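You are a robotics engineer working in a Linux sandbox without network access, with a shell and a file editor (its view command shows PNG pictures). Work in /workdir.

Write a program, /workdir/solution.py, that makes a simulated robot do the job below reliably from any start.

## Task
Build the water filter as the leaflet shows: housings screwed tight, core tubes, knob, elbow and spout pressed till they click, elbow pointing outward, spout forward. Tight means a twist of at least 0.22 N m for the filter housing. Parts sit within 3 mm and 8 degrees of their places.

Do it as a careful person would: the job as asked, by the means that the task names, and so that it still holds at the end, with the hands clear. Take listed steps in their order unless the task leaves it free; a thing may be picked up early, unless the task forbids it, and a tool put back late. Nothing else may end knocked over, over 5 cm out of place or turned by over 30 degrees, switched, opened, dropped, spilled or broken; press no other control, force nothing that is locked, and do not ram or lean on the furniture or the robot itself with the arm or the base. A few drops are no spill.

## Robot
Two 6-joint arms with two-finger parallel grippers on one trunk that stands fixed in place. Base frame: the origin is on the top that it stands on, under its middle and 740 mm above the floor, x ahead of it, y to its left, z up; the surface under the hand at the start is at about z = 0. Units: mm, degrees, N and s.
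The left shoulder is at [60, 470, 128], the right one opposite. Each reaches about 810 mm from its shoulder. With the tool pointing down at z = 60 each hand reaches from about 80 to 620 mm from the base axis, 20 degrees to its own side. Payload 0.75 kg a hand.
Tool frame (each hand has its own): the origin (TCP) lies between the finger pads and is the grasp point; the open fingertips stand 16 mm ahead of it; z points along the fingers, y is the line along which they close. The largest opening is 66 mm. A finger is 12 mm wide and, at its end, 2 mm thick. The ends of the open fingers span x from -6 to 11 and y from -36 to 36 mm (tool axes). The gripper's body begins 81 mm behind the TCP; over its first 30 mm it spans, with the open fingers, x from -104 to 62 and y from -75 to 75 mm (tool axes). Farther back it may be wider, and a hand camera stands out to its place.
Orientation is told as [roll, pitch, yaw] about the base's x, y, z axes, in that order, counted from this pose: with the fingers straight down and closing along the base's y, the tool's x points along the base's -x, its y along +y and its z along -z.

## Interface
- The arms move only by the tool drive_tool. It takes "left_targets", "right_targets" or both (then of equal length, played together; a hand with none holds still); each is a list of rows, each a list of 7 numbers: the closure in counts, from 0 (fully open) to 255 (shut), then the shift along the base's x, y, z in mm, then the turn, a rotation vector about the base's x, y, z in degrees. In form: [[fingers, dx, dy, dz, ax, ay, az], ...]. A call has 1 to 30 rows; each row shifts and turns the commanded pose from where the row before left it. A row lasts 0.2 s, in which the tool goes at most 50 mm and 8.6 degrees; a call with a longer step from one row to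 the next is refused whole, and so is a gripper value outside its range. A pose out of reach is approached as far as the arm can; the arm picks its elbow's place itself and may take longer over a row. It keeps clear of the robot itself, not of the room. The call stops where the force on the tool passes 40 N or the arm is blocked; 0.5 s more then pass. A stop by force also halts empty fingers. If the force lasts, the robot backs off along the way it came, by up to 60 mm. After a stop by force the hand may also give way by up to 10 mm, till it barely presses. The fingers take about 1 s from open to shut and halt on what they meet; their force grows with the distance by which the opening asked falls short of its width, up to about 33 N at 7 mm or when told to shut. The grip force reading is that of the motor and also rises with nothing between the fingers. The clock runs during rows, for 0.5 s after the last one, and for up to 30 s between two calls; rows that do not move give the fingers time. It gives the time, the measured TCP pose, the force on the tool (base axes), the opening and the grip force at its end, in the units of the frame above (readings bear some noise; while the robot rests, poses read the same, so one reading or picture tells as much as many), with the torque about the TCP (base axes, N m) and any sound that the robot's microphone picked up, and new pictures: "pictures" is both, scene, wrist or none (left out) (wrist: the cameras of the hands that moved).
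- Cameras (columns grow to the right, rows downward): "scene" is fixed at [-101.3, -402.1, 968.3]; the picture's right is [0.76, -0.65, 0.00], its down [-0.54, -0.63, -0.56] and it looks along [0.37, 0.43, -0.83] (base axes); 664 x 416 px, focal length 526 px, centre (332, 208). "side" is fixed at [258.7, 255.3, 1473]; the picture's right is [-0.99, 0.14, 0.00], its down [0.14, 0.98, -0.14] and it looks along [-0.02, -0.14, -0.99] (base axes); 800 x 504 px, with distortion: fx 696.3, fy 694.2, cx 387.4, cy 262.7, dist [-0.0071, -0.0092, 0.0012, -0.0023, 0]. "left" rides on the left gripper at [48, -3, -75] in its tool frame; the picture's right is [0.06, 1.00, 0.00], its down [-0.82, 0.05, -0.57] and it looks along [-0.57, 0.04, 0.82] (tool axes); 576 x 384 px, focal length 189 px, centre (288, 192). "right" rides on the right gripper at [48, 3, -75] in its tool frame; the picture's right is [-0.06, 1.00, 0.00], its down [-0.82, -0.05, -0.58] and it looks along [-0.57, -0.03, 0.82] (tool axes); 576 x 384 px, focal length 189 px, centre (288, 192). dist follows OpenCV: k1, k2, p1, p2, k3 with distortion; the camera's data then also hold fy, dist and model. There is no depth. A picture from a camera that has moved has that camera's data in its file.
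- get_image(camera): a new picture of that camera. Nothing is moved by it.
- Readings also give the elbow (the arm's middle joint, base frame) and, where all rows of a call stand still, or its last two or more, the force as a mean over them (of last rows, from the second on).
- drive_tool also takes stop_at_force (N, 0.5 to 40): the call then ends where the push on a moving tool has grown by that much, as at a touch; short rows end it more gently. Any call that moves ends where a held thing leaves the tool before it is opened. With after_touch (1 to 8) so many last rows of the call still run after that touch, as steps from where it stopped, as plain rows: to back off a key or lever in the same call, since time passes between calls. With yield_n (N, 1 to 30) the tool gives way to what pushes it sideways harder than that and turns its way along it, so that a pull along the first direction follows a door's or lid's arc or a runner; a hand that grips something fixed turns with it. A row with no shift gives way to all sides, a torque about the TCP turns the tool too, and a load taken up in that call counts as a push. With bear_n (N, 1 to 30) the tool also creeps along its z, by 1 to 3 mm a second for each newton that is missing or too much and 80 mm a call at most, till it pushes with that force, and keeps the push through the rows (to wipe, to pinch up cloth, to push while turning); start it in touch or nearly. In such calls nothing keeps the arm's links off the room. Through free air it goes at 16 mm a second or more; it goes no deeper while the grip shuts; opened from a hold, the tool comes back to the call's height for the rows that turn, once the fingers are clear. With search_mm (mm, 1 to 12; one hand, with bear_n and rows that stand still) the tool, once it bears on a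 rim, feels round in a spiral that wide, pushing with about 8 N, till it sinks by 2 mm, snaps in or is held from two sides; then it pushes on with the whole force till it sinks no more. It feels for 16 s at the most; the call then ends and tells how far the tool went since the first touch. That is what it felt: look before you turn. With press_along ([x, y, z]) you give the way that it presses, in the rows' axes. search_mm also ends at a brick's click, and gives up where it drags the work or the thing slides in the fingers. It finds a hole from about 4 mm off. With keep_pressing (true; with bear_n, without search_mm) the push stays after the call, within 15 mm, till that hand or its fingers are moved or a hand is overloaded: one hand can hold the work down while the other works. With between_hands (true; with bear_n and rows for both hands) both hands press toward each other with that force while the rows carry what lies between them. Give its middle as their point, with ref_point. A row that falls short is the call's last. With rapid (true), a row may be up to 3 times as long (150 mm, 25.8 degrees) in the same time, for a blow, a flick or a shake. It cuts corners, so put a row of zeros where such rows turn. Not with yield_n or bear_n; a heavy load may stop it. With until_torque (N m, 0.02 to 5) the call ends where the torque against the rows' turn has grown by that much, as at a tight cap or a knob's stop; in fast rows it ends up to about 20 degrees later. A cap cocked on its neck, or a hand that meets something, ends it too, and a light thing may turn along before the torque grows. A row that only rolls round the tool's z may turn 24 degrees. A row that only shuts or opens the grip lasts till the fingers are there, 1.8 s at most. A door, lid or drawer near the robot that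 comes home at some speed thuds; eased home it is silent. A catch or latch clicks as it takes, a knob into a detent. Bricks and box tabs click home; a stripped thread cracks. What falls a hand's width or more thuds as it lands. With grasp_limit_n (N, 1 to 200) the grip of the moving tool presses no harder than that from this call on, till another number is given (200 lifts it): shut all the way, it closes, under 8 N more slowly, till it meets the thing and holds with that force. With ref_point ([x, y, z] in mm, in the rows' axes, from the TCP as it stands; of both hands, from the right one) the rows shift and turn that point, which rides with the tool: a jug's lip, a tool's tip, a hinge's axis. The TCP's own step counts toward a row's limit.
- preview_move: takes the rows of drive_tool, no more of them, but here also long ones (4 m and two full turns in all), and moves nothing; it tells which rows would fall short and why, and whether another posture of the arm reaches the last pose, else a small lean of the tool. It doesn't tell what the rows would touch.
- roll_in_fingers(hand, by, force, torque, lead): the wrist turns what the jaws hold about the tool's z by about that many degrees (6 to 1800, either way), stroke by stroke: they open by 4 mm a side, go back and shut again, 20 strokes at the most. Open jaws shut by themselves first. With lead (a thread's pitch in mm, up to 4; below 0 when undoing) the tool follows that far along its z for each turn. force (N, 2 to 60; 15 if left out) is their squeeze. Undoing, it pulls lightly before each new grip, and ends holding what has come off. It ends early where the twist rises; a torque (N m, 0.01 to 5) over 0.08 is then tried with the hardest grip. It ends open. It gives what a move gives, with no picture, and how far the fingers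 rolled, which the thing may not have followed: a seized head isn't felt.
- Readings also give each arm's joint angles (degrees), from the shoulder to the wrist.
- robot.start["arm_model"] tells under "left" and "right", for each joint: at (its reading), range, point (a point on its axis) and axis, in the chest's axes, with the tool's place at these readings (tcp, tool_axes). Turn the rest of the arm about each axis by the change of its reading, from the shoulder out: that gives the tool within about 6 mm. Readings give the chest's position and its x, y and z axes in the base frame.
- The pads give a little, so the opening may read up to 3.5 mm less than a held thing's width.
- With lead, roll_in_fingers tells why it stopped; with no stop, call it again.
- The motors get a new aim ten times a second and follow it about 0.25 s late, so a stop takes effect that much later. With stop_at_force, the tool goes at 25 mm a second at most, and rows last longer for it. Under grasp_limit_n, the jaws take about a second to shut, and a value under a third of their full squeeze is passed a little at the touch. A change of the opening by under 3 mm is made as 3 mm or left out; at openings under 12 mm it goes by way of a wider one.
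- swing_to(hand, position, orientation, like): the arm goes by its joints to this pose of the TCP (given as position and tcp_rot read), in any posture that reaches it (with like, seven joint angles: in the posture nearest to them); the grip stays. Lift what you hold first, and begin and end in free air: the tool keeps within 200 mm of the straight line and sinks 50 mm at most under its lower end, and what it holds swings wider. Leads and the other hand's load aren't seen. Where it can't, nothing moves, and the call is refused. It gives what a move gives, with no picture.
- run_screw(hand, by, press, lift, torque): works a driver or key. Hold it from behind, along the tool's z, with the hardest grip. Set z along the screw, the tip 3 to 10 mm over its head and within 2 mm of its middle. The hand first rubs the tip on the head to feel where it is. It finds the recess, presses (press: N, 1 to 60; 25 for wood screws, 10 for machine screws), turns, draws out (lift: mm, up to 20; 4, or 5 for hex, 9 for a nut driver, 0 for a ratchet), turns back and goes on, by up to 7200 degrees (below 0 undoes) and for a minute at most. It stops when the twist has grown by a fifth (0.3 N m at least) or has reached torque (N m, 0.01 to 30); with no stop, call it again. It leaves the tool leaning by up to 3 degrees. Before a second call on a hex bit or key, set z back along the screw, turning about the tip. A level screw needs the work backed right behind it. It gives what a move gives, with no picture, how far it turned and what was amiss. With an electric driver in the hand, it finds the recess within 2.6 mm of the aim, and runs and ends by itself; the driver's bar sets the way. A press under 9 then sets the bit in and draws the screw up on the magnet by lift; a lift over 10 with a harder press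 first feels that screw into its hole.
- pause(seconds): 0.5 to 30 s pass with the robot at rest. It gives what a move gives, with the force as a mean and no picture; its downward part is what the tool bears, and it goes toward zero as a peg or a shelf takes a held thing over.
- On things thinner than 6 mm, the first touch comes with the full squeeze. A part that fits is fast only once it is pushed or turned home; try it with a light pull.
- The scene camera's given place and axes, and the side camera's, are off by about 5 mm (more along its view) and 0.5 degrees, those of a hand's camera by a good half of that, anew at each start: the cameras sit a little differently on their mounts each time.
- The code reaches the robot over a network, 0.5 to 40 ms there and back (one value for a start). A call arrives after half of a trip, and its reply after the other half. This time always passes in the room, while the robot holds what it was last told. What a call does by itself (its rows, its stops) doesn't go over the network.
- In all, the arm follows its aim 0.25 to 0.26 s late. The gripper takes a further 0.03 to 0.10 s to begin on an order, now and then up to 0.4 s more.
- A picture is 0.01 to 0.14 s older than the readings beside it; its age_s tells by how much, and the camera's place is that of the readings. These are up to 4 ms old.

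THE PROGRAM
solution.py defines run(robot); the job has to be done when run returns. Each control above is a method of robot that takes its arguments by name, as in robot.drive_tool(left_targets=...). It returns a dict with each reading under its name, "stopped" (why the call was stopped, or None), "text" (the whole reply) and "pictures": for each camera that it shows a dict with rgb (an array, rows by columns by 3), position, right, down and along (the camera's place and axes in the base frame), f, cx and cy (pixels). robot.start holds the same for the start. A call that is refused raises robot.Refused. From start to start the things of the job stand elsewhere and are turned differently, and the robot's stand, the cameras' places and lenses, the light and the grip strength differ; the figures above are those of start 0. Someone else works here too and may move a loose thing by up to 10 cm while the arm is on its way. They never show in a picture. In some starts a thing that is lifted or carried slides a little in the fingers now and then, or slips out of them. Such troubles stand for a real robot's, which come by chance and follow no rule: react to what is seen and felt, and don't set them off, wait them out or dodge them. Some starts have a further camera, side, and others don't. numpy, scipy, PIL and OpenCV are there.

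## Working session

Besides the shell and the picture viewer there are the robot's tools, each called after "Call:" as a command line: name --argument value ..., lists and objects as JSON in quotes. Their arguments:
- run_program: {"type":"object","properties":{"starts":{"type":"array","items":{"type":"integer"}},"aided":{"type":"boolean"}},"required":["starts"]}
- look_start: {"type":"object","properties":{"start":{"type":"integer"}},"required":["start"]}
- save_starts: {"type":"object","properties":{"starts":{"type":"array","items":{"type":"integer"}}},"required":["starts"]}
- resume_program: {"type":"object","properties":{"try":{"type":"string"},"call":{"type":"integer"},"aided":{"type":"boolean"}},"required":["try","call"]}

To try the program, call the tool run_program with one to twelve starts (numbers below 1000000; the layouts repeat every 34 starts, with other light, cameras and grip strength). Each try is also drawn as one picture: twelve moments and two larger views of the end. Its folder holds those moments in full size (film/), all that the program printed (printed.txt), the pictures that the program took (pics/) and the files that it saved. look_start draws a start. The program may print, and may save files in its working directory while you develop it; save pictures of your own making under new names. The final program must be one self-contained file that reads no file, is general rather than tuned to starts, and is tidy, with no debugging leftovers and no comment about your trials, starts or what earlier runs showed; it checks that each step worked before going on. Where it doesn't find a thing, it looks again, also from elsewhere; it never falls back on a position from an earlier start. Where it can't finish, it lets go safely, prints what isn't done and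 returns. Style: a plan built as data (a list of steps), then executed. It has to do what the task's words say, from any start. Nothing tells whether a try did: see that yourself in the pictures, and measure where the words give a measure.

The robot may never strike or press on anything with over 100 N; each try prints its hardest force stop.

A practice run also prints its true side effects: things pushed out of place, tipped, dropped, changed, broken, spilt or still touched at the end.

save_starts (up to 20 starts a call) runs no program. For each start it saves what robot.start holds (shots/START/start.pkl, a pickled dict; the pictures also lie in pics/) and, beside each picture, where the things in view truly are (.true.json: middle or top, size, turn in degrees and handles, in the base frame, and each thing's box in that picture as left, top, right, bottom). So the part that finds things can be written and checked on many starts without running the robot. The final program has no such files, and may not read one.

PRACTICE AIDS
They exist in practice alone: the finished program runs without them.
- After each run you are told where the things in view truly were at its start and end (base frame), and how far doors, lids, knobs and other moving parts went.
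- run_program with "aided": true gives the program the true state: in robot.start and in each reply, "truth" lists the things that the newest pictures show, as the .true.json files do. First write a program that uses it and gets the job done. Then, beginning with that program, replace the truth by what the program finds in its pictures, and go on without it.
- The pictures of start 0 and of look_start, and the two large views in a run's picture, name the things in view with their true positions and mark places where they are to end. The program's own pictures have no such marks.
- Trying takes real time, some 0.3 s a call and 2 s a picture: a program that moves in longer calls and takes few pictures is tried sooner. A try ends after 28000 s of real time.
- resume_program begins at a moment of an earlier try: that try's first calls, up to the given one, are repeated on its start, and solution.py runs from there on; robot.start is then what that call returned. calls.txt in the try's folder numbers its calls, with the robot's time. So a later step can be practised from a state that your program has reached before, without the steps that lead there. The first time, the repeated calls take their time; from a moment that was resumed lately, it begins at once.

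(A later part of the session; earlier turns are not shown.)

```bash
cd /workdir; cat src/place.py src/job.py src/steps.py src/dev.py x2.py lab.py build.py rp.py sh.py
```

```text
# ---------------------------------------------------------------- the work place

BASE_LOOKS = [(0, 40, 210, 0), (50, 90, 180, 15), (90, 10, 210, -10), (0, -20, 230, -15),
              (-50, 100, 180, 20), (-90, 10, 210, -10), (0, 160, 180, 30)]
TABLE_LOOKS = [((300, 430), -80, 0, 240, -8), ((400, 290), -50, 20, 230, 0), ((130, 220), 0, 0, 230, -8), ((420, 130), 30, 20, 230, 0)]
SEARCH_ORDER = ("ring", "tube", "housing", "green cartridge", "black cartridge", "white cartridge",
                "disc", "valve", "strainer", "knob", "elbow", "spout")
OUTER_LOOK = ((300, 600), 60, 20, 230, 0)


class Failure(Exception):
    """A step did not work out."""


class Workplace:
    """What is known of the table and of the cameras that look at it."""

    def __init__(self, robot):
        self.robot = robot
        self.arms = [Arm(robot, hand) for hand in HANDS]
        self.fixtures = robot_fixtures(self.arms)
        self.base, self.rack = Body("base", base_solids()), Body("rack", rack_solids())
        self.leaflet = Body("leaflet", leaflet_solids())
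        self.parts, self.clutter = [], []
        self.white = {}

    def things(self, without=()):
        """All that stands on the table."""
        known = [self.base, self.rack, self.leaflet, *self.parts, *self.clutter]
        held = [arm.part for arm in self.arms]
        return [body for body in known if body.T is not None and body not in without and body not in held]

    def obstacles(self, arm, without=()):
        return self.things(without) + self.fixtures + [other.body() for other in self.arms if other is not arm]

    def parking(self, arm):
        return hand_pose((290, arm.kin.shoulder[1] + 30 * arm.side, 290))

    def go(self, arm, goal, picture=False):
        """Move an arm through free air, with the other one out of its way."""
        for other in self.arms:
            if other is not arm and np.linalg.norm(other.T[:3, 3] - self.parking(other)[:3, 3]) > 40:
                other.follow(route(other, self.parking(other), self.obstacles(other)))
        arm.follow(route(arm, goal, self.obstacles(arm)), picture)

    def view(self, camera, reply):
        """A picture with its true camera pose, in which the robot is blanked out."""
        arm = next((arm for arm in self.arms if arm.hand == camera), None)
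        view = View(reply["pictures"][camera], arm and arm.T @ arm.mount, self.white.get(camera, (100, 100, 100)))
        hide_bodies(view, self.fixtures + [other.body() for other in self.arms if other is not arm])
        if arm:
            hide_fingers(view, arm.T, arm.width)
            view.arm, view.readings = arm, arm.q - arm.offset
        return view

    def look_at(self, arm, point, bearing, back, height, tilt):
        """A hand camera's view of a point, from a bearing that is counted from the way the arm reaches there."""
        shoulder = arm.kin.shoulder[:2]
        facing = (turn(EZ, heading(point - shoulder) + bearing * arm.side) @ EX)[:2]
        place = np.clip(point - back * facing, (120, -600), (450, 600))
        for radius in sorted(range(200, 520, 20), key=lambda r: abs(r - np.linalg.norm(place - shoulder))):
            p = shoulder + radius * unit(place - shoulder)
            goal = hand_pose((*p, height), heading(place + 120 * facing - p), tilt)
            q = arm.kin.inverse(goal)
            if (arm.allows(q) and q[2] > 35 and self_clearance(arm, goal[None], q[None])[0] > 15
                    and clearances(self.fixtures, goal[None], hand_spheres(FULL_OPENING)).min() > 20):
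                self.go(arm, goal, picture=True)
                return [self.view(arm.hand, arm.reply)]
        return []

    def fixed_views(self):
        views = []
        for camera in ("scene", "side"):
            if camera in self.robot.start["pictures"]:
                view = self.view(camera, self.robot.get_image(camera=camera))
                view.balance(table_colour([view]))
                views.append(view)
        return views

    def survey(self):
        for arm in self.arms:
            arm.swing(self.parking(arm))
        fixed = self.fixed_views()
        likeness, self.base.T = candidates(Overhead(fixed, step=5), self.base.moved(np.eye(4)), range(0, 360, 5), 1)[0]
        trace("base", likeness, self.base.T[:3, 3], heading(self.base.T[:3, 0]))  # dbg
        views, of_base = list(fixed), []
        for arm in self.arms:
            own = []
            for point, *look in [OUTER_LOOK] * int(arm.side > 0) + TABLE_LOOKS:
                own += self.look_at(arm, np.array(point) * (1, arm.side), *look)
            for look in BASE_LOOKS:
                of_base += self.look_at(arm, self.base.T[:2, 3], *look)
            own += [view for view in of_base if view.arm is arm]
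            self.white[arm.hand] = table_colour(own)
            for view in own:
                view.balance(self.white[arm.hand])
            arm.mount = fit_mount(own, arm.mount, arm.width)
            views += own
        sightings = []
        for view in of_base:
            arm = view.arm
            view.T = arm.kin.forward(view.readings + arm.offset) @ arm.mount
            T, agreed, count = locate(view, self.base, [], 30 if sum(s[0] is arm for s in sightings) < 3 else 12)
            trace("sighting", arm.hand, int(agreed), count, difference(T, self.base.T))  # dbg
            if count > 100 and agreed > 0.62 * count:
                sightings.append((arm, view.readings, inv(view.T) @ T))
                self.base.T = calibrate(self.arms, self.base, sightings)
        for view in views[len(fixed):]:
            view.T = view.arm.kin.forward(view.readings + view.arm.offset) @ view.arm.mount
        for view in fixed:
            T = fit([view], self.base, [], (5, 5, 8, 0.5, 0.5, 0.5), widths=(7, 5, 3, 2, 1.5),
                    place=lambda x: view.T @ inv(nudged(view.T, x)) @ self.base.T)[0]
            view.T = self.base.T @ inv(T) @ view.T
        return views

    def find_furniture(self, views):
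        """Find the rack and the leaflet."""
        overhead = Overhead(views, step=5)
        overhead.explain([self.base])
        guesses = candidates(overhead, self.rack.moved(np.eye(4)), range(0, 180, 5), 2)
        tried = [examine(views, self.rack.moved(T @ spun(half)), [self.base], (8, 8, 0.5, 0.2, 0.2, 3), (7, 4, 2.5, 2))
                 for _, T in guesses for half in (0, 180)]
        score, self.rack.T = max(tried, key=lambda found: found[0])
        guess = self.leaflet.moved(at(545, 80))
        poses = spread(guess.T, range(-90, 91, 6), range(-300, 301, 8), range(-10, 11, 5))
        guess.T = sweep(views[:2] + nearest_views(views[2:], guess, 3), guess, [], poses)
        self.leaflet.T = examine(views, guess, [], (8, 8, 0.5, 0.2, 0.5, 3))[1]
        trace("rack", score, self.rack.T[:3, 3], heading(self.rack.T[:3, 0]), "leaflet", self.leaflet.T[:3, 3])  # dbg

    def level(self, point):
        """Height of the top that lies under a point."""
        for body, top in ((self.base, BASE_TOP), (self.rack, RACK_TOP)):
            if body.solids[0].gap(apply(inv(body.T), [(point[0], point[1], top - 3)]))[0] < 0:
                return top
        return 0.0

    def racked(self, kind):
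        """Where the rack holds parts of a kind."""
        if kind.name == "spout":
            return [self.rack.T @ at(*RACK_PEG, RACK_TOP) @ spun(yaw) for yaw in range(0, 360, 20)]
        return [self.rack.T @ at(*place) for place in {"ring": RACK_RINGS, "tube": RACK_TUBES}.get(kind.name, [])]

    def resting(self, overhead, kind, rest, count):
        """Where parts of a kind seem to rest in some way."""
        turns = [0] if kind.round and abs(rest[2, 2]) > 0.9 else ALL_TURNS
        part = Part(kind, rest)
        return [at(0, 0, self.level(apply(T, part.centre))) @ T for likeness, T in candidates(overhead, part, turns, count) if likeness > 0.25]

    def discover(self, overhead, kind, wanted):
        """Add up to so many parts of a kind, from those that the views show and that are not yet known."""
        prior = (6, 6, 4, 5, 5, 8) if kind.name == "spout" else (4, 4, 0.7, 0.3, 0.3, 8)
        tried, found = [], []
        for rest in [None] + kind.rests:
            guesses = self.racked(kind) if rest is None else self.resting(overhead, kind, rest, wanted + 3)
            for guess in guesses:
                if sum(score > 0.68 for score, _ in found) < wanted:
                    tried.append(examine(overhead.views, Part(kind, guess), self.things(), prior))
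                    found = []
                    for score, T in sorted(tried, key=lambda option: -option[0]):
                        middle = apply(T, [Part(kind).centre])
                        rivals = [part for part in self.parts if part in self.things()] + [Part(kind, other) for _, other in found]
                        if score > 0.4 and all(rival.gap(middle)[0] > 3 for rival in rivals):
                            found.append((score, T))
            if sum(score > 0.68 for score, _ in found) >= wanted or (len(found) >= wanted and len(kind.rests) == 1):
                break
        trace("discover", kind.name, [(round(float(a), 2), *apply(T, Part(kind).centre).round().astype(int).tolist()) for a, T in found], np.array([a for a, _ in tried]))  # dbg
        parts = [Part(kind, T) for _, T in found[:wanted]]
        self.parts += parts
        overhead.explain(parts)
        return parts

    def find_parts(self, views, needed):
        overhead = Overhead(views)
        overhead.explain(self.things() + self.fixtures)
        overhead.explain_surroundings()
        for name in SEARCH_ORDER:
            self.discover(overhead, KINDS[name], needed.count(name))


# ---------------------------------------------------------------- handling the parts

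TAKE_RISE = 45.0


@dataclass
class Step:
    """One part to fit. Heights are those of its lower end: where it first engages, where it is let go, where it ends."""
    what: str
    kind: str
    place: tuple
    rim: float
    release: float
    seat: float
    fasten: str = "lay"
    pointing: float = None

    def pose(self, height):
        return at(*self.place, height) @ spun(self.pointing or 0.0)


@dataclass
class Transfer:
    """A way to take a part, and where to stand it up first if it can't go straight to its place."""
    cost: float
    arm: Arm = None
    part: Part = None
    grasp: tuple = None
    stopover: np.ndarray = None


class Job(Workplace):
    def __init__(self, robot):
        super().__init__(robot)
        for kind in KINDS.values():
            kind.grasps = Grasps(kind)

    def loose(self, name):
        return [part for part in self.parts if part.name == name and part.seat is None]

    def choose(self, step):
        """The easiest way to get a part of the step's kind to its place."""
        kind, options = KINDS[step.kind], [Transfer(np.inf)]
        target, rise = self.base.T @ step.pose(step.release), step.rim - step.release + 12
        leave = {arm: grasp_costs(arm, kind, target, release_opening, rise, self.things() + self.fixtures) for arm in self.arms}
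        for part in self.loose(step.kind):
            others = self.things([part]) + self.fixtures
            take = {arm: grasp_costs(arm, kind, part.T, approach_opening, TAKE_RISE, others) for arm in self.arms}
            for arm in self.arms:
                cost, grasp = best_transfer(kind, take[arm], leave[arm], kind.round)
                options.append(Transfer(cost, arm, part, grasp))
        best = min(options, key=lambda option: option.cost)
        if not np.isfinite(best.cost):
            raise Failure(f"no way to bring the {step.kind} to its place")
        trace("choose", step.what, best.arm.hand, best.cost, kind.grasps.classes[best.grasp[0]][1], best.grasp, best.part.T[:3, 3])  # dbg
        return best

    def confirm(self, view, part, reach):
        """Refine a loose part's pose in a close view; false if it is not there."""
        others, shifts = self.things([part]), np.linspace(-reach, reach, 2 * int(reach / 1.3) + 1)
        yaws = (0,) if part.kind.round and part.T[2, 2] > 0.9 else (-8, -4, 0, 4, 8)
        guess = part.moved(sweep([view], part, others, spread(part.T, shifts, shifts, yaws)))
        score, T = examine([view], guess, others, (3, 3, 0.7, 0.3, 0.3, 5), (4, 2.5, 1.5, 1.5))
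        trace("confirm", part.name, score, difference(T, part.T, part.centre))  # dbg
        if score > 0.45:
            part.T = T
        return score > 0.45

    def take(self, transfer):
        arm, part, kind = transfer.arm, transfer.part, transfer.part.kind
        grip, tool = kind.grasps.classes[transfer.grasp[0]][0], kind.grasps.tools[transfer.grasp]
        arm.open_to(approach_opening(grip))
        self.go(arm, at(0, 0, TAKE_RISE) @ part.T @ tool, picture=True)
        if not self.confirm(self.view(arm.hand, arm.reply), part, 16):
            raise Failure(f"the {part.name} is not where it was")
        above = at(0, 0, grip.depth + 8) @ part.T @ tool
        arm.follow(arm.line(above) + arm.line(part.T @ tool, 8, above), picture=True)
        self.confirm(self.view(arm.hand, arm.reply), part, 4)
        arm.settle(part.T @ tool, across=1.3, height=1.2, lean=1.5, tries=3)
        before = part.T
        arm.fingers(0, kind.squeeze)
        trace("gripped", arm.width, arm.reply[arm.hand + "_gripper_force"], difference(part.T @ tool, arm.T))  # dbg
        arm.part, arm.grip, arm.carried = part, grip, inv(arm.T) @ before
        arm.carried[1, 3] -= apply(arm.carried, (0, 0, grip.height))[1]
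        arm.follow(arm.line(at(0, 0, TAKE_RISE) @ arm.T, 10), picture=True, free=False)
        self.see_held(arm, self.view(arm.hand, arm.reply))

    def see_held(self, arm, view):
        """Measure how a part sits in the fingers."""
        part, pivot = arm.part, (0, 0, arm.grip.height)
        prior = np.array([2.5, 0.7, 1.0, 0.7, 3.0, 0.5 if part.kind.round else 4.0])
        T, agreed, count = fit([view], part.moved(arm.T @ arm.carried), self.things(), prior, widths=(7, 4, 2.5, 1.5, 1.5),
                               place=lambda x: arm.T @ nudged(arm.carried, x, pivot))
        trace("held", part.name, arm.width, int(agreed), count, difference(inv(arm.T) @ T, arm.carried, pivot))  # dbg
        arm.carried = inv(arm.T) @ T

    def see_base(self, arm, view):
        """The base's pose as an arm's camera shows it from where that arm is."""
        held = [arm.part.moved(arm.T @ arm.carried)] if arm.part else []
        T, agreed, count = fit([view], self.base, self.things([self.base]) + held, (4, 4, 2, 0.5, 0.5, 1.5), widths=(7, 4, 2.5, 1.5, 1.5))
        trace("base", int(agreed), count, difference(T, self.base.T))  # dbg
        self.base.T = at(*T[:2, 3]) @ spun(heading(T[:3, 0]))
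        for part in self.parts:
            if part.seat is not None:
                part.T = self.base.T @ part.seat
        return T

    def best_turn(self, arm, target, rise):
        """The turn about its own axis with which a held part is most easily left at a pose."""
        turns = TURNS if arm.part.kind.round else TURNS[:1]
        costs = pose_costs(arm, target @ turns @ inv(arm.carried), release_opening(arm.grip), rise, self.things() + self.fixtures)
        trace("turn", costs.argmin(), costs.min())  # dbg
        if not np.isfinite(costs.min()):
            raise Failure(f"the {arm.part.name} sits badly in the fingers")
        return turns[costs.argmin()]

    def bring(self, arm, step):
        """Carry the held part to just above its place. Returns the tool pose that has it at a given height."""
        turning = self.best_turn(arm, self.base.T @ step.pose(step.release + 1), step.rim - step.release + 12)
        base = self.base.T

        def tool(height):
            return base @ step.pose(height) @ turning @ inv(arm.carried)

        self.go(arm, tool(step.rim + 12), picture=True)
        view = self.view(arm.hand, arm.reply)
        self.see_held(arm, view)
        base = self.see_base(arm, view)
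        arm.follow(arm.line(tool(step.rim + 3.5), 4))
        arm.settle(tool(step.rim + 3), arm.carried[:3, 3], across=0.5)
        return tool

    def let_go(self, arm, rise):
        arm.relax()
        arm.part.T = arm.T @ arm.carried
        arm.fingers(release_opening(arm.grip))
        arm.part = None
        arm.follow(arm.line(at(0, 0, rise) @ arm.T, 12), picture=True)


# ---------------------------------------------------------------- the plan

CARTRIDGES = {"sediment": "white cartridge", "carbon": "black cartridge", "mineral": "green cartridge"}

PLAN = [
    *[Step(f"{name} seal ring", "ring", boss, BOSS_TOP, 31, BASE_TOP) for name, boss in BOSSES.items()],
    *[Step(f"{name} core tube", "tube", boss, BOSS_TOP, BASE_TOP, BASE_TOP, "click") for name, boss in BOSSES.items()],
    *[Step(f"{name} cartridge", CARTRIDGES[name], boss, TUBE_TOP, BOSS_TOP, BOSS_TOP) for name, boss in BOSSES.items()],
    *[Step(f"{name} top disc", "disc", boss, TUBE_TOP, 115, 115) for name, boss in BOSSES.items()],
    *[Step(f"{name} housing", "housing", boss, TUBE_TOP, 40, 34, "screw") for name, boss in BOSSES.items()],
    Step("inlet strainer", "strainer", INLET, PORT_TOP, 50, 41),
    Step("check valve", "valve", OUTLET, PORT_TOP, 50, 41),
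    Step("knob", "knob", PIN, PIN_TOP, 31, 31, "click"),
    Step("elbow", "elbow", INLET, PORT_TOP, 47, 47, "click", 180.0),
    Step("spout", "spout", OUTLET, PORT_TOP, 47, 47, "click", -90.0),
]


import pickle, time, traceback
np.set_printoptions(precision=2, suppress=True, linewidth=220)
_T = {'lines': [], 'n': 0, 't0': time.time(), 'echo': False, 'cpu': time.process_time()}
def trace(*a):
    s = f"[{_T['n']}] " + ' '.join(f'{x:.2f}' if isinstance(x, (float, np.floating)) else str(x) for x in a)
    _T['lines'].append(s)
    if _T['echo']: print(s)
class Rec:
    def __init__(s, robot):
        s.robot = robot; s.start = robot.start; s.Refused = robot.Refused; s.log = [('start', {}, s.strip(robot.start), time.time())]
    def strip(s, r):
        r = dict(r)
        if r.get('pictures'): r['pictures'] = {c: {k: v for k, v in p.items() if k != 'rgb'} for c, p in r['pictures'].items()}
        return r
    def __getattr__(s, n):
        f = getattr(s.robot, n)
        def g(**k):
            _T['n'] += 1
            try: r = f(**k)
            except s.Refused as e:
                s.log.append((n, k, {'refused': str(e)}, time.time())); raise
            s.log.append((n, k, s.strip(r), time.time())); return r
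        return g
    def save(s):
        pickle.dump(s.log, open('log.pkl', 'wb')); open('trace.txt', 'w').write('\n'.join(_T['lines']) + '\n')
_plain_run = globals().get('run')
def main(robot): _plain_run(robot)
def run(robot):
    rec = Rec(robot)
    try: main(rec)
    except Exception: print(traceback.format_exc()[-900:]); trace(traceback.format_exc())
    finally:
        print('calls', _T['n'], 'real', int(time.time() - _T['t0']), 'cpu', int(time.process_time() - _T['cpu'])); rec.save()
def height(job,arm,step,tool):
    e=difference(arm.T,tool(0),arm.carried[:3,3]); return e
def main(robot):
    job=Job(robot); V=job.survey(); job.find_furniture(V); job.find_parts(V,[s.kind for s in PLAN])
    variant=int(abs(robot.start['left_position'][0])*10)%3
    todo=[PLAN[i] for i in (0,1,3,4,6,9,15,17,18)]
    for n,step in enumerate(todo):
      try:
        KINDS['ring'].squeeze=(2,6)[n%2]
        tr=job.choose(step);arm=tr.arm;job.take(tr);tool=job.bring(arm,step);tip=arm.carried[:3,3]
        arm.follow(arm.line(tool(step.rim-6),3),free=False);trace('enter',height(job,arm,step,tool),step.rim-6)
        if height(job,arm,step,tool)[2]<step.rim-3:
            arm.follow(arm.line(tool(step.release),8),picture=True,free=False);trace('down',height(job,arm,step,tool))
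        for F in ((4,8) if step.fasten=='lay' else (5,10,18,26,34)):
            try: arm.push(tool(min(height(job,arm,step,tool)[2],step.rim)-1),np.array([0,0,-F]),tip)
            except Interrupted: break
            finally: trace('push',F,height(job,arm,step,tool),arm.reply[arm.hand+'_contact_force'],arm.width,[l for l in arm.reply['text'].split('\n') if not l.startswith(('left','right','chest','t:'))])
        arm.play([],True,still=1);job.see_held(arm,job.view(arm.hand,arm.reply));z=height(job,arm,step,tool)[2]
        part=arm.part;job.let_go(arm,35);part.seat=step.pose(step.seat)
        v=job.view(arm.hand,arm.reply);B=job.see_base(arm,v);sc,T=examine([v],part.moved(B@step.pose(z)),job.things([part]),(2,2,4,2,2,5),(7,4,2.5,1.5))
        trace('placed',step.what,sc,difference(inv(B)@T,step.pose(0)));print(_T['lines'][-1])
      except (Failure,Interrupted) as e:
        print(step.what,'FAIL',e)
        if any(a.part for a in job.arms): break
"""offline: exec(open('lab.py').read())"""
import build,sys,os,json,glob
exec(compile(build.source(),'built','exec'))
open('built','w').write(build.source())
exec(open('src/dv.py').read())
from truth import things
def shot(s): return pickle.load(open(f'shots/{s}/start.pkl','rb'))
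def rundir(r):
    if isinstance(r,int): r=f'{r:03d}'
    g=sorted(glob.glob(f'runs/{r}*')); return g[0]
class Done(BaseException): pass
class Replay:
    class Refused(Exception): pass
    def __init__(s,d,upto=10**9):
        s.d=d;s.L=pickle.load(open(d+'/log.pkl','rb'));s.i=0;s.upto=upto;s.files={}
        F={}
        for f in sorted(glob.glob(d+'/pics/*.png'),key=lambda f:int(os.path.basename(f).split('_')[0])): F.setdefault(os.path.basename(f)[:-4].split('_')[1],[]).append(f)
        for i,(n,k,r,t) in enumerate(s.L):
            for c in (r.get('pictures') or {}): s.files[i,c]=F[c].pop(0)
        s.start=s.get(0)
    def get(s,i):
        r=dict(s.L[i][2])
        if r.get('pictures'): r['pictures']={c:{**p,'rgb':cv2.imread(s.files[i,c])[:,:,::-1]} for c,p in r['pictures'].items()}
        return r
    def __getattr__(s,n):
        def g(**k):
            s.i+=1;_T['n']=s.i
            if s.i>=len(s.L) or s.i>s.upto: raise Done()
            if s.L[s.i][0]!=n: print('DIVERGED',s.i,n,s.L[s.i][0]); raise Done()
            if 'refused' in s.L[s.i][2]: raise s.Refused(s.L[s.i][2]['refused'])
            return s.get(s.i)
        return g
def rgb8(im,gain=150): return np.clip(np.nan_to_num(im[:,:,::-1])*gain,0,255).astype('uint8')
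def zoom(v,p,r_mm,bodies=(),others=(),size=260,gain=140):
    p=np.array(p,float);uv=v.project(p);r=v.f/max(apply(inv(v.T),p)[2],20)*r_mm;k=size/2/r
    im=np.clip(cv2.warpAffine(v.image[:,:,::-1]*(0.6+.4*v.usable[...,None]).astype('f4'),np.array([[k,0,size/2-uv[0]*k],[0,k,size/2-uv[1]*k]]),(size,size),flags=cv2.INTER_CUBIC)*gain,0,255).astype('uint8')
    for b in bodies:
        e=Edges(v,b,[o for o in list(bodies)+list(others) if o is not b])
        if not len(e): continue
        e.match(b.T,1.5);ok=(e.weight>.2)&(abs(e.misses(b.T))<1.2)
        for q,o in zip((v.project(apply(b.T,e.points))-uv)*k+size/2,ok): cv2.circle(im,(int(q[0]*8),int(q[1]*8)),7,(0,255,0) if o else (0,0,255),-1,cv2.LINE_AA,3)
    return im
"""python build.py [extra modules] : dev build;  python build.py final : tidy build"""
import sys,os,re
CORE=[m for m in 'head kin shapes parts view arm plan sight find place job steps'.split() if os.path.exists(f'src/{m}.py')]
def source(extra=(),final=False):
    mods=CORE+([] if final else ['dev'])+list(extra)
    txt=''.join(open(m if m.endswith('.py') else f'src/{m}.py').read() for m in mods)
    if final: txt=''.join(l for l in txt.splitlines(True) if not l.rstrip().endswith('# dbg'))
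    return txt
if __name__=='__main__':
    final=sys.argv[1:]==['final']
    txt=source([] if final else sys.argv[1:],final); compile(txt,'solution.py','exec')
    open('solution.py','w').write(txt); print(len(txt.splitlines()),'lines')
"""python rp.py rundir xN.py : replay offline"""
exec(open('lab.py').read())
if len(sys.argv)>2: exec(open(sys.argv[2]).read())
_T['echo']=True
try: main(Replay(rundir(sys.argv[1])))
except Done: pass
"""python sh.py run call,call,... [cols] [scale] [crop]"""
exec(open('lab.py').read())
R=Replay(rundir(sys.argv[1]));calls=[int(c) for c in sys.argv[2].split(',')]
F=[(i,f) for c in calls for (i,cam),f in R.files.items() if i==c]
crop=eval(sys.argv[5]) if len(sys.argv)>5 else None
ims=[cv2.imread(f) for i,f in F];ims=[np.clip(im*(150/np.percentile(im,70)),0,255).astype('uint8') for im in ims]
mont(ims,labels=[str(i) for i,f in F],cols=int(sys.argv[3]) if len(sys.argv)>3 else 4,scale=float(sys.argv[4]) if len(sys.argv)>4 else 1,gain=1,crop=crop)
```

```bash
cd /workdir; ls runs/011_start6; cat runs/011_start6/trace.txt | grep -v -E "sighting|calibrated|discover|settle" | cut -c1-260
```

```text
calls.txt
film
film.png
log.pkl
pics
printed.txt
solution.py
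trace.txt
[4] base 0.71 [235. -55.   0.] 0.00
[16] mount [-1.75 -0.18  0.11 -0.08  0.05 -0.18] 0.99
[28] mount [-0.34 -1.64 -3.12  0.22  0.1   0.02] 0.97
[28] rack 0.82 [330.36 278.79   2.23] -97.24 leaflet [541.55  17.84  -2.35]
[28] choose sediment seal ring left 3.98 0 (np.int64(7), np.int64(2)) [429.39 309.83  17.  ]
[30] confirm ring 0.68 [ 0.72 -0.37  0.06 -0.01 -0.    0.01]
[31] confirm ring 0.58 [-0.06  1.11  1.29 -0.11 -0.03 -0.23]
[35] gripped 42.90 0.10 [-0.83 -1.05 -0.58  0.1  -0.13 -0.38]
[36] held ring 17.30 9 151 [-0.46  0.25 -0.01 -0.    0.02 -0.  ]
[36] turn 18 0.53
[37] held ring 0.00 13 117 [-0.02  0.14  0.17  0.02 -0.21 -0.  ]
[37] base 278 365 [ 1.03  1.33  0.13  0.24 -0.3   0.36]
[44] enter [ 0.52  0.63 41.84  0.17 -0.21  0.1 ] 38.90
[45] down [ 0.59  0.52 41.86 -0.39  0.02 -0.27]
[46] push 4 [ 0.23  1.23 41.88 -0.01  0.03  0.11] [0.8, -1.4, 10.4] 0.00 []
[47] push 8 [ 0.26  1.27 41.96 -0.23 -0.    0.12] [-1.1, 6.7, 12.7] 0.00 []
[48] held ring 0.00 18 109 [-0.86 -0.21 -0.08 -0.04  0.39 -0.  ]
[51] base 493 618 [-0.37 -1.33 -0.23  0.13 -0.25 -0.36]
[51] placed sediment seal ring 0.00 [-0.58  0.94 37.49  0.13 -0.66 -0.03]
[51] choose carbon seal ring left 3.97 0 (np.int64(7), np.int64(2)) [335.32 320.9   16.7 ]
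[52] confirm ring 0.62 [ 0.23  0.93  0.66 -0.01  0.   -0.01]
[53] confirm ring 0.62 [ 0.16  0.52  0.21 -0.09  0.04 -0.11]
[56] gripped 28.30 5.20 [-1.43 -0.07 -1.02  0.22  0.68 -0.28]
[57] held ring 28.30 14 166 [-0.79 -0.09 -0.13  0.02 -0.44 -0.  ]
[57] turn 17 0.51
[58] held ring 28.30 21 149 [-0.95 -0.28  0.    0.04  0.73  0.  ]
[58] base 464 681 [ 0.55  0.03 -0.43 -0.31 -0.46  0.14]
[65] enter [ 0.45 -0.76 43.83 -0.34 -0.16 -0.03] 38.90
[66] push 4 [ 0.16  0.49 41.67 -0.08  0.03  0.07] [-0.1, -1.2, 9.8] 28.30 []
[67] push 8 [-0.21  0.96 37.33  0.25  0.25 -0.03] [-4.1, 7.3, 14.8] 28.20 []
[68] held ring 26.60 14 91 [-1.82  0.01  0.52  0.02  3.55  0.  ]
[71] base 172 888 [-0.6  -4.26  0.94 -0.69 -1.08 -0.28]
[71] placed carbon seal ring 0.31 [-0.01  0.79 30.57  0.22  0.68 -0.14]
[71] choose sediment core tube left 0.00 0 (np.int64(0), np.int64(3)) [215.81 248.3   10.07]
[72] confirm tube 0.50 [-1.47  1.39 -0.07  0.   -0.    0.  ]
[73] confirm tube 0.61 [ 0.04  0.32 -0.42  0.03 -0.07  0.09]
[76] gripped 8.60 27.90 [ 0.91  0.26 -0.05 -0.3  -0.31 -0.11]
[77] held tube 8.60 27 45 [ 0.61 -0.17 -0.11 -0.04  2.03  0.  ]
[77] turn 16 0.00
[78] held tube 8.60 29 42 [-0.3   0.03  0.22 -0.3  -0.78  0.  ]
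[78] base 147 640 [-0.23 -1.52 -0.61 -0.14  0.21 -0.38]
[84] enter [ 0.24  0.5  44.44 -0.46 -0.25  0.08] 38.90
[85] push 5 [ 0.44  1.69 43.71  0.01 -0.09  0.14] [-0.7, 8.3, 6.5] 8.60 []
[86] push 10 [ 0.6   2.9  43.43  0.2  -0.02  0.14] [-2.0, 11.0, 14.4] 8.60 []
[87] push 18 [-0.74  7.94 31.15  1.81  0.2   0.05] [0.2, 5.1, 20.9] 8.60 []
[88] push 26 [-3.51 18.62 -2.34  5.1   0.78  0.02] [-1.0, 2.2, 21.3] 8.60 []
[89] interrupted left stopped in row 6 (left hand): the force on the tool passed its limit at 44 N (the readings are from after the stop); the commanded pose is now the measured one t: 194.2
left_position: [146.4, -33.4, 56.0]
left_tcp_rot: [3.4, 4.3, -73.8]
left_contact_force: [-2.3, 10.8, -2.0]
left_wrist_torque: [-0.35, -0.12, 0.0]
left_width: 8.6
left_gripper_force: 27.8
left_joint angles: [81.4, 39.0, 0.0, 64.3, -2.9, 81.5, 8.0]
left_elbow: [95.0, 237.9, 323.8]
right_position: [291.0, -504.4, 291.1]
right_tcp_rot: [-1.3, 1.1, -4.3]
right_contact_force: [-0.1, -0.3, -0.5]
right_wrist_torque: [0.01, 0.0, 0.01]
right_width: 65.9
right_gripper_force: 0.0
right_joint angles: [-7.3, -21.8, 0.0, 99.9, -1.4, 102.9, -3.3]
right_elbow: [4.0, -463.0, 429.0]
left joints allow a turn about the tool's z of: [180.0, -160.0]
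chest position: [-0.0, 0.1, 128.2]
chest axes: [[1.0, 0.0, 0.0], [0.0, 1.0, 0.0], [0.0, 0.0, 1.0]]
stops so far: 1, the hardest at 44 N
stopped in row 6 (left hand): the force on the tool passed its limit at 44 N (the readings are from after the stop); the commanded pose is now the measured one
[89] push 34 [ -5.86  28.28 -35.85   6.38   1.25  -0.3 ] [-2.3, 10.8, -2.0] 8.60 ['stops so far: 1, the hardest at 44 N', 'stopped in row 6 (left hand): the force on the tool passed its limit at 44 N (the readings are from after the stop); the commanded pose i
[90] held tube 8.60 1 8 [-1.05 -0.12 -0.13 -0.02  0.22  0.  ]
[93] base 63 425 [ 0.74  1.45  0.42 -0.24  0.53  0.78]
[93] placed sediment core tube 0.11 [ -0.32   0.   -36.18  -0.61   0.15   0.02]
[93] choose carbon core tube left 0.11 0 (np.int64(0), np.int64(4)) [323.38 235.59  10.74]
[94] confirm tube 0.56 [-0.14  0.37 -0.07 -0.   -0.   -0.  ]
[95] confirm tube 0.62 [ 1.48 -0.08 -0.    0.07 -0.1   0.03]
[98] gripped 8.60 28.30 [-0.62 -0.7  -0.15 -0.05  0.67  0.05]
[99] held tube 8.60 22 30 [ 1.01 -0.03  0.37  0.04 -0.65 -0.  ]
[99] turn 12 0.14
[100] held tube 8.60 20 33 [-0.12  0.04  0.09 -0.13 -0.04 -0.  ]
[100] base 144 693 [-0.84 -2.    0.15 -0.18  0.46 -0.89]
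[107] enter [-0.73  0.68 44.27 -0.34  0.17 -0.09] 38.90
[108] push 5 [-1.67  3.13 44.47  0.28  0.52 -0.14] [-7.3, 18.1, 5.0] 8.60 ['stops so far: 1, the hardest at 44 N']
[109] push 10 [-0.84  3.67 39.62  0.37  0.26 -0.07] [2.6, -9.5, 24.3] 8.60 ['stops so far: 1, the hardest at 44 N']
[110] push 18 [-1.84  8.27 21.7   1.93  0.94  0.04] [3.0, -7.1, 24.2] 9.00 ['stops so far: 1, the hardest at 44 N']
[111] push 26 [  1.65  17.6  -12.51   3.89   1.08   0.46] [5.4, -6.0, 23.9] 9.00 ['stops so far: 1, the hardest at 44 N']
[112] interrupted left stopped in row 6 (left hand): the force on the tool passed its limit at 40 N (the readings are from after the stop); the commanded pose is now the measured one t: 229.7
left_position: [238.3, -33.2, 56.6]
left_tcp_rot: [-0.4, 4.8, -117.9]
left_contact_force: [4.2, -10.0, 4.4]
left_wrist_torque: [0.05, 0.15, 0.01]
left_width: 4.6
left_gripper_force: 28.1
left_joint angles: [71.7, 43.7, 0.0, 55.6, -3.2, 84.4, -45.8]
left_elbow: [138.7, 232.0, 304.0]
right_position: [291.0, -504.3, 291.0]
right_tcp_rot: [-1.3, 1.1, -4.3]
right_contact_force: [0.2, -0.4, -0.6]
right_wrist_torque: [-0.03, -0.01, 0.0]
right_width: 65.9
right_gripper_force: 0.0
right_joint angles: [-7.3, -21.8, 0.0, 99.9, -1.4, 102.9, -3.3]
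right_elbow: [4.0, -463.0, 429.0]
left joints allow a turn about the tool's z of: [130.0, -220.0]
chest position: [-0.0, 0.1, 128.2]
chest axes: [[1.0, 0.0, 0.0], [0.0, 1.0, 0.0], [0.0, 0.0, 1.0]]
stops so far: 2, the hardest at 44 N
stopped in row 6 (left hand): the force on the tool passed its limit at 40 N (the readings are from after the stop); the commanded pose is now the measured one
[112] push 34 [  2.58  23.75 -36.45   4.27   1.65   0.84] [4.2, -10.0, 4.4] 4.60 ['stops so far: 2, the hardest at 44 N', 'stopped in row 6 (left hand): the force on the tool passed its limit at 40 N (the readings are from after the stop); the commanded pose i
[113] held tube 4.60 0 4 [-1.65 -0.   -0.19 -0.    0.39  0.  ]
[116] base 118 639 [ 0.75  0.97  0.54 -0.36  0.66 -0.46]
[116] placed carbon core tube 0.15 [  0.22  -0.14 -35.25   0.54   0.03  -0.03]
[116] choose sediment cartridge right 0.00 0 (np.int64(0), np.int64(3)) [ 303.58 -171.25    0.82]
[118] confirm white cartridge 0.79 [-0.54 -0.35  0.44  0.   -0.32 -0.47]
[119] confirm white cartridge 0.72 [-0.36  0.    0.7   0.33 -0.29  0.47]
[121] gripped 35.40 27.90 [ 0.47  0.86  0.35  0.38 -0.84 -0.26]
[122] held white cartridge 35.40 94 156 [ 1.    0.2  -0.11 -0.72  0.52 -0.  ]
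[122] turn 2 0.00
[123] held white cartridge 35.40 86 148 [-0.35 -0.15  1.99  0.37  1.17 -0.  ]
[123] base 184 678 [-0.67 -0.09  1.06  0.06  0.41  0.99]
[125] enter [  1.13  -0.28 130.18  -0.15   0.14  -0.03] 131.00
[126] down [ 0.79 -1.18 43.74 -0.16  0.08 -0.18]
[127] push 4 [ 0.56 -0.98 42.84  0.03  0.03 -0.19] [-0.9, -5.5, 11.9] 35.00 ['stops so far: 2, the hardest at 44 N']
[128] push 8 [ 0.59 -0.88 42.74  0.12 -0.   -0.19] [-1.0, 1.5, 18.5] 35.00 ['stops so far: 2, the hardest at 44 N']
[129] held white cartridge 35.00 92 135 [-0.7   0.03  0.36  0.4  -1.57 -0.  ]
[132] base 165 664 [-0.04  0.32  0.44 -0.14  0.35 -0.03]
[132] placed sediment cartridge 0.77 [ 1.45 -0.29 45.42  1.56 -1.36 -0.03]
[132] choose sediment top disc left 0.31 0 (np.int64(0), np.int64(20)) [270.55 117.05   0.18]
[134] confirm disc 0.76 [-0.16 -0.46  0.89 -0.06 -0.07  0.  ]
[135] confirm disc 0.71 [ 0.28  0.24  0.74 -0.16 -0.17 -0.01]
[139] gripped 20.80 28.30 [ 1.01 -2.22 -0.76 -0.22 -0.54 -0.25]
[140] held disc 20.80 83 134 [-0.8   0.08  0.59  0.02 -0.36  0.  ]
[140] turn 22 0.06
[141] held disc 20.80 69 134 [-0.15  0.04  0.53  0.02 -0.36  0.  ]
[141] base 155 638 [-0.09 -0.89 -0.3  -0.14  0.58 -0.48]
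[148] enter [  4.57   1.39 131.25  -0.    -1.09  -0.05] 131.00
[149] down [  2.02   1.65 112.93   0.14  -0.27   0.04]
[150] push 4 [  1.66   2.16 112.93  -0.27  -0.2    0.09] [-0.3, 6.3, 10.4] 20.80 ['stops so far: 2, the hardest at 44 N']
[151] push 8 [  1.73   2.75 112.9    0.14  -0.37  -0.04] [-2.6, 7.0, 12.6] 20.80 ['stops so far: 2, the hardest at 44 N']
[152] held disc 20.80 69 120 [ 0.08 -0.06 -0.38 -0.11 -1.01 -0.  ]
[155] base 117 554 [ 0.08 -0.22 -0.67 -0.37  0.43 -0.01]
[155] placed sediment top disc 0.70 [  0.93   2.12 113.82  -0.37  -0.41   0.03]
[155] choose inlet strainer left 1.70 0 (np.int64(11), np.int64(20)) [212.42 110.89   0.18]
[156] confirm strainer 0.72 [ 1.07 -0.35  0.06 -0.04 -0.01  0.  ]
[157] confirm strainer 0.72 [ 0.19  0.6  -0.18  0.   -0.05  0.01]
[161] gripped 14.20 28.10 [-1.67 -1.99 -0.25 -0.36  0.97  0.41]
[162] held strainer 14.10 27 29 [ 0.37  0.28 -0.22 -0.08 -5.33 -0.  ]
[162] turn 18 1.05
[163] held strainer 14.10 15 28 [ 0.18 -0.04  0.11 -0.06 -0.28 -0.  ]
[163] base 25 170 [0.11 2.54 0.74 0.01 0.14 0.28]
[170] enter [-0.73  0.94 56.28  0.13 -0.36 -0.28] 52.00
[171] push 4 [ 0.09  1.49 55.13  0.25  0.69 -0.1 ] [-1.5, -4.8, 15.2] 14.10 ['stops so far: 2, the hardest at 44 N']
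[172] push 8 [ 0.73  1.78 53.59  0.2  -0.31 -0.24] [0.0, 4.5, 17.8] 14.10 ['stops so far: 2, the hardest at 44 N']
[173] held strainer 14.10 3 16 [-0.56  0.02 -0.04  0.    0.09  0.  ]
[176] base 39 193 [ 0.29 -2.31  0.77 -0.05 -0.12 -1.41]
[176] placed inlet strainer 0.50 [ 0.02  0.34 52.82 -0.05 -0.16  0.  ]
[176] choose knob right 0.34 0 (np.int64(0), np.int64(4)) [ 457.55 -177.36    0.72]
[178] confirm knob 0.66 [-0.02 -1.02 -0.6   0.03 -0.03 -0.  ]
[179] confirm knob 0.61 [-0.2   0.59 -0.73  0.02  0.    0.  ]
[182] gripped 24.60 28.10 [ 0.7   0.83  0.79 -0.14 -0.31  0.03]
[183] held knob 24.60 43 59 [ 0.25  0.03  0.32  0.   -0.58 -0.  ]
[183] turn 1 0.27
[184] held knob 24.60 43 59 [-0.06 -0.02  0.2   0.01 -0.59  0.  ]
[184] base 45 291 [-0.28  1.16  1.94 -0.01  0.22 -0.94]
[186] enter [ 0.5  -0.25 36.85  0.02  0.02 -0.04] 33.50
[187] push 5 [ 0.58 -0.63 36.36  0.05  0.11 -0.05] [0.8, 0.1, 12.2] 24.60 ['stops so far: 2, the hardest at 44 N']
[188] push 10 [ 0.02 -2.68 31.97 -0.42  0.27 -0.16] [-0.2, 5.9, 16.3] 24.60 ['stops so far: 2, the hardest at 44 N']
[189] push 18 [-0.27 -3.71 28.06 -0.75 -0.05  0.05] [1.9, 3.1, 27.9] 24.50 ['stops so far: 2, the hardest at 44 N']
[190] interrupted right stopped in row 5 (right hand): the force on the tool passed its limit at 40 N (the readings are from after the stop); the commanded pose is now the measured one t: 366.9
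left_position: [294.0, 502.6, 293.2]
left_tcp_rot: [4.0, -0.2, 1.5]
left_contact_force: [-0.8, -0.5, -0.4]
left_wrist_torque: [0.03, 0.04, 0.03]
left_width: 26.1
left_gripper_force: 0.1
left_joint angles: [-4.6, -22.3, 0.0, 99.9, -4.0, 101.9, -4.0]
left_elbow: [2.2, 465.1, 428.0]
right_position: [96.8, -98.5, 44.9]
right_tcp_rot: [-1.1, 2.8, 71.4]
right_contact_force: [1.5, 0.4, 3.7]
right_wrist_torque: [0.14, -0.03, -0.05]
right_width: 24.2
right_gripper_force: 27.8
right_joint angles: [84.6, 13.9, 0.0, 108.4, -0.5, 60.6, 13.5]
right_elbow: [72.1, -340.9, 405.1]
right joints allow a turn about the tool's z of: [160.0, -180.0]
chest position: [-0.0, 0.1, 128.2]
chest axes: [[1.0, 0.0, 0.0], [0.0, 1.0, 0.0], [0.0, 0.0, 1.0]]
stops so far: 3, the hardest at 44 N
stopped in row 5 (right hand): the force on the tool passed its limit at 40 N (the readings are from after the stop); the commanded pose is now the measured one
[190] push 26 [ 0.01 -4.2  23.48 -1.03  0.05  0.04] [1.5, 0.4, 3.7] 24.20 ['stops so far: 3, the hardest at 44 N', 'stopped in row 5 (right hand): the force on the tool passed its limit at 40 N (the readings are from after the stop); the commanded pose is now 
[191] held knob 24.20 22 37 [-3.26 -0.42 -0.44 -0.   -0.13  0.  ]
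[194] base 69 382 [-1.57  4.15  2.78  0.02  0.12  1.18]
[194] placed knob 0.56 [ 0.08 -4.71 27.32 -0.26  0.72 -0.11]
[194] choose elbow left 0.20 0 (np.int64(0), np.int64(11)) [303.2  460.49   0.93]
[196] confirm elbow 0.72 [-0.23  1.35  1.28 -0.14 -0.13  1.75]
[197] confirm elbow 0.62 [-0.28  0.93  0.86 -0.3  -0.21 -0.94]
[201] gripped 33.40 28.00 [ 0.55  0.56  1.36  0.07 -0.03  0.03]
[202] held elbow 33.40 76 200 [ 0.18 -0.09 -0.17 -0.15 -0.53 -0.13]
[202] turn 0 0.14
[204] held elbow 33.40 78 202 [ 0.58 -0.12  2.34  0.17  3.08  1.18]
[204] base 69 321 [-1.19  2.23  2.08  0.01 -0.11  1.42]
[211] enter [ 2.   -0.87 57.97 -0.72 -0.17 -0.09] 52.00
[212] push 5 [ 2.06 -0.78 57.87  0.23 -0.02  0.22] [1.8, 6.8, 13.0] 33.40 ['stops so far: 3, the hardest at 44 N']
[213] push 10 [ 2.2  -0.91 53.76 -0.07  0.02  0.25] [1.8, -3.7, 24.8] 33.60 ['stops so far: 3, the hardest at 44 N']
[214] interrupted left stopped in row 5 (left hand): the force on the tool passed its limit at 40 N (the readings are from after the stop); the commanded pose is now the measured one t: 407.1
left_position: [92.7, -45.0, 70.9]
left_tcp_rot: [-0.1, -6.1, -12.4]
left_contact_force: [-0.2, 1.6, -0.6]
left_wrist_torque: [-0.19, -0.08, -0.06]
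left_width: 33.4
left_gripper_force: 28.4
left_joint angles: [88.7, 34.5, 0.0, 69.4, -6.1, 74.6, 77.8]
left_elbow: [65.1, 251.0, 341.0]
right_position: [288.5, -501.2, 299.0]
right_tcp_rot: [-1.1, -0.5, -4.9]
right_contact_force: [-0.3, 1.0, -0.3]
right_wrist_torque: [-0.05, 0.07, 0.01]
right_width: 36.2
right_gripper_force: 0.0
right_joint angles: [-6.8, -23.0, 0.0, 99.3, -1.1, 103.2, -2.2]
right_elbow: [-2.0, -463.0, 426.8]
left joints allow a turn about the tool's z of: [160.0, -90.0]
chest position: [-0.0, 0.1, 128.2]
chest axes: [[1.0, 0.0, 0.0], [0.0, 1.0, 0.0], [0.0, 0.0, 1.0]]
stops so far: 4, the hardest at 44 N
stopped in row 5 (left hand): the force on the tool passed its limit at 40 N (the readings are from after the stop); the commanded pose is now the measured one
[214] push 18 [ 2.1   0.02 52.16  0.03 -0.01  0.18] [-0.2, 1.6, -0.6] 33.40 ['stops so far: 4, the hardest at 44 N', 'stopped in row 5 (left hand): the force on the tool passed its limit at 40 N (the readings are from after the stop); the commanded pose is now
[215] held elbow 33.40 52 193 [-1.65 -0.04 -1.82  0.21 -4.99  0.75]
[218] base 340 399 [ 1.18  8.22 -0.87  0.24 -0.07 -0.05]
[218] placed elbow 0.21 [ 3.42 -0.22 52.56 -0.52  0.56 -1.64]
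```

```bash
cd /workdir; tail -60 runs/011_start0/trace.txt | cut -c1-400; ls start0 start0/pics; ls v | head -50
```

```text
right_gripper_force: 32.7
right_joint angles: [75.5, 50.6, 0.0, 49.2, -15.1, 55.5, -140.5]
right_elbow: [127.8, -209.0, 272.1]
right joints allow a turn about the tool's z of: [310.0, -30.0]
chest position: [0.1, -0.0, 128.0]
chest axes: [[1.0, 0.0, 0.0], [0.0, 1.0, 0.0], [0.0, 0.0, 1.0]]
stops so far: 1, the hardest at 40 N
stopped in row 3 (right hand): the force on the tool passed its limit at 40 N (the readings are from after the stop); the commanded pose is now the measured one
[123] push 26 [-2.23 -2.7  25.67 -0.43  1.32 -0.26] [-1.1, -6.6, -3.2] 25.00 ['stops so far: 1, the hardest at 40 N', 'stopped in row 3 (right hand): the force on the tool passed its limit at 40 N (the readings are from after the stop); the commanded pose is now the measured one']
[124] held knob 25.00 37 43 [ 4.76  0.03 -1.78  0.02  1.24  0.01]
[127] base 163 192 [-0.21 -0.35  0.02  0.37  0.06  0.  ]
[127] placed knob 0.78 [ 0.07  0.14 29.18  0.02  0.04 -0.  ]
[127] choose elbow left 0.10 0 (np.int64(0), np.int64(13)) [564.87 378.08   1.25]
[130] confirm elbow 0.73 [-1.23 -0.25  1.21 -0.21 -0.08  1.87]
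[131] confirm elbow 0.67 [-0.33  1.04  1.03 -0.21 -0.23 -0.47]
[131] settle 0 [-1.8   1.73 -0.15 -0.29  0.02 -0.35]
[132] settle 1 [ 1.84 -0.79  0.15 -0.58 -1.   -0.43]
[133] settle 2 [-0.66 -0.43 -1.31 -0.56 -0.55 -0.04]
[134] gripped 33.40 32.80 [-2.08  0.35 -1.37 -0.32 -0.11 -0.15]
[135] held elbow 33.40 69 180 [-0.45 -0.05 -0.2  -0.14 -2.37 -1.11]
[135] turn 0 0.16
[136] held elbow 33.40 86 185 [-0.09 -0.03 -0.4   0.19  1.29  0.14]
[136] base 153 179 [ 1.36 -0.67  0.17 -0.26 -0.3   0.06]
[137] settle 0 [-1.12  0.24  1.28 -0.23 -0.12  0.04]
[138] settle 1 [ 0.61  0.79  0.77  0.09 -0.44 -0.16]
[139] settle 2 [-0.58 -0.65  0.87 -0.03 -0.38 -0.16]
[140] settle 3 [-0.99 -0.81  0.59  0.06 -0.35 -0.16]
[141] settle 4 [-1.01 -0.28  0.6   0.16 -0.32 -0.16]
[142] settle 5 [-0.48 -0.46  0.19  0.2  -0.42  0.14]
[143] enter [-0.3   0.06 52.23 -0.08 -0.2  -0.2 ] 52.00
[144] down [-0.2  -0.41 51.92 -0.46 -0.01  0.2 ]
[145] push 5 [-0.44  0.   51.73 -0.2  -0.14 -0.  ] [1.7, -2.9, 16.0] 33.40 ['stops so far: 1, the hardest at 40 N']
[146] push 10 [-0.82 -0.01 50.76 -0.17  0.08 -0.  ] [3.3, -5.3, 23.1] 33.40 ['heard: snap', 'stops so far: 1, the hardest at 40 N']
[147] push 18 [-0.83 -0.05 48.32 -0.33 -0.08 -0.09] [-0.6, -0.6, 26.7] 33.40 ['stops so far: 1, the hardest at 40 N']
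[148] interrupted left stopped in row 6 (left hand): the force on the tool passed its limit at 40 N (the readings are from after the stop); the commanded pose is now the measured one t: 307.6
left_position: [324.8, 151.2, 62.7]
left_tcp_rot: [1.8, -0.2, -73.0]
left_contact_force: [-2.8, 4.3, -1.8]
left_wrist_torque: [-0.27, -0.12, 0.0]
left_width: 32.8
left_gripper_force: 33.3
left_joint angles: [51.1, 16.8, 0.0, 100.0, -1.8, 62.4, -21.1]
left_elbow: [150.0, 358.0, 398.0]
right_position: [286.7, -495.8, 307.2]
right_tcp_rot: [1.2, 2.0, -2.8]
right_contact_force: [-0.6, 1.2, -0.7]
right_wrist_torque: [-0.07, 0.04, -0.07]
right_width: 36.0
right_gripper_force: 0.1
right_joint angles: [-7.4, -21.4, 0.0, 96.4, 1.1, 107.2, -4.3]
right_elbow: [5.8, -462.9, 429.1]
left joints allow a turn about the tool's z of: [150.0, -190.0]
chest position: [0.1, -0.0, 128.0]
chest axes: [[1.0, 0.0, 0.0], [0.0, 1.0, 0.0], [0.0, 0.0, 1.0]]
stops so far: 2, the hardest at 40 N
stopped in row 6 (left hand): the force on the tool passed its limit at 40 N (the readings are from after the stop); the commanded pose is now the measured one
[148] push 26 [-0.8   0.73 45.08 -0.07  0.11  0.01] [-2.8, 4.3, -1.8] 32.80 ['stops so far: 2, the hardest at 40 N', 'stopped in row 6 (left hand): the force on the tool passed its limit at 40 N (the readings are from after the stop); the commanded pose is now the measured one']
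[149] held elbow 32.80 54 157 [-2.38 -0.17  0.43 -0.13 -5.33  1.17]
[152] base 271 320 [ 0.01  0.05 -0.    0.04 -0.63  0.07]
[152] placed elbow 0.62 [-0.27 -0.73 50.72 -1.32 -0.09 -0.28]
start0:
pics

start0/pics:
000_left.json
000_left.png
000_right.json
000_right.png
000_scene.json
000_scene.png
000_side.json
000_side.png
a.png
b.png
found0.pkl
found10.pkl
found18.pkl
found27.pkl
scenes0.png
scenes12.png
scenes18.png
scenes24.png
scenes30.png
scenes6.png
sight.pkl
```

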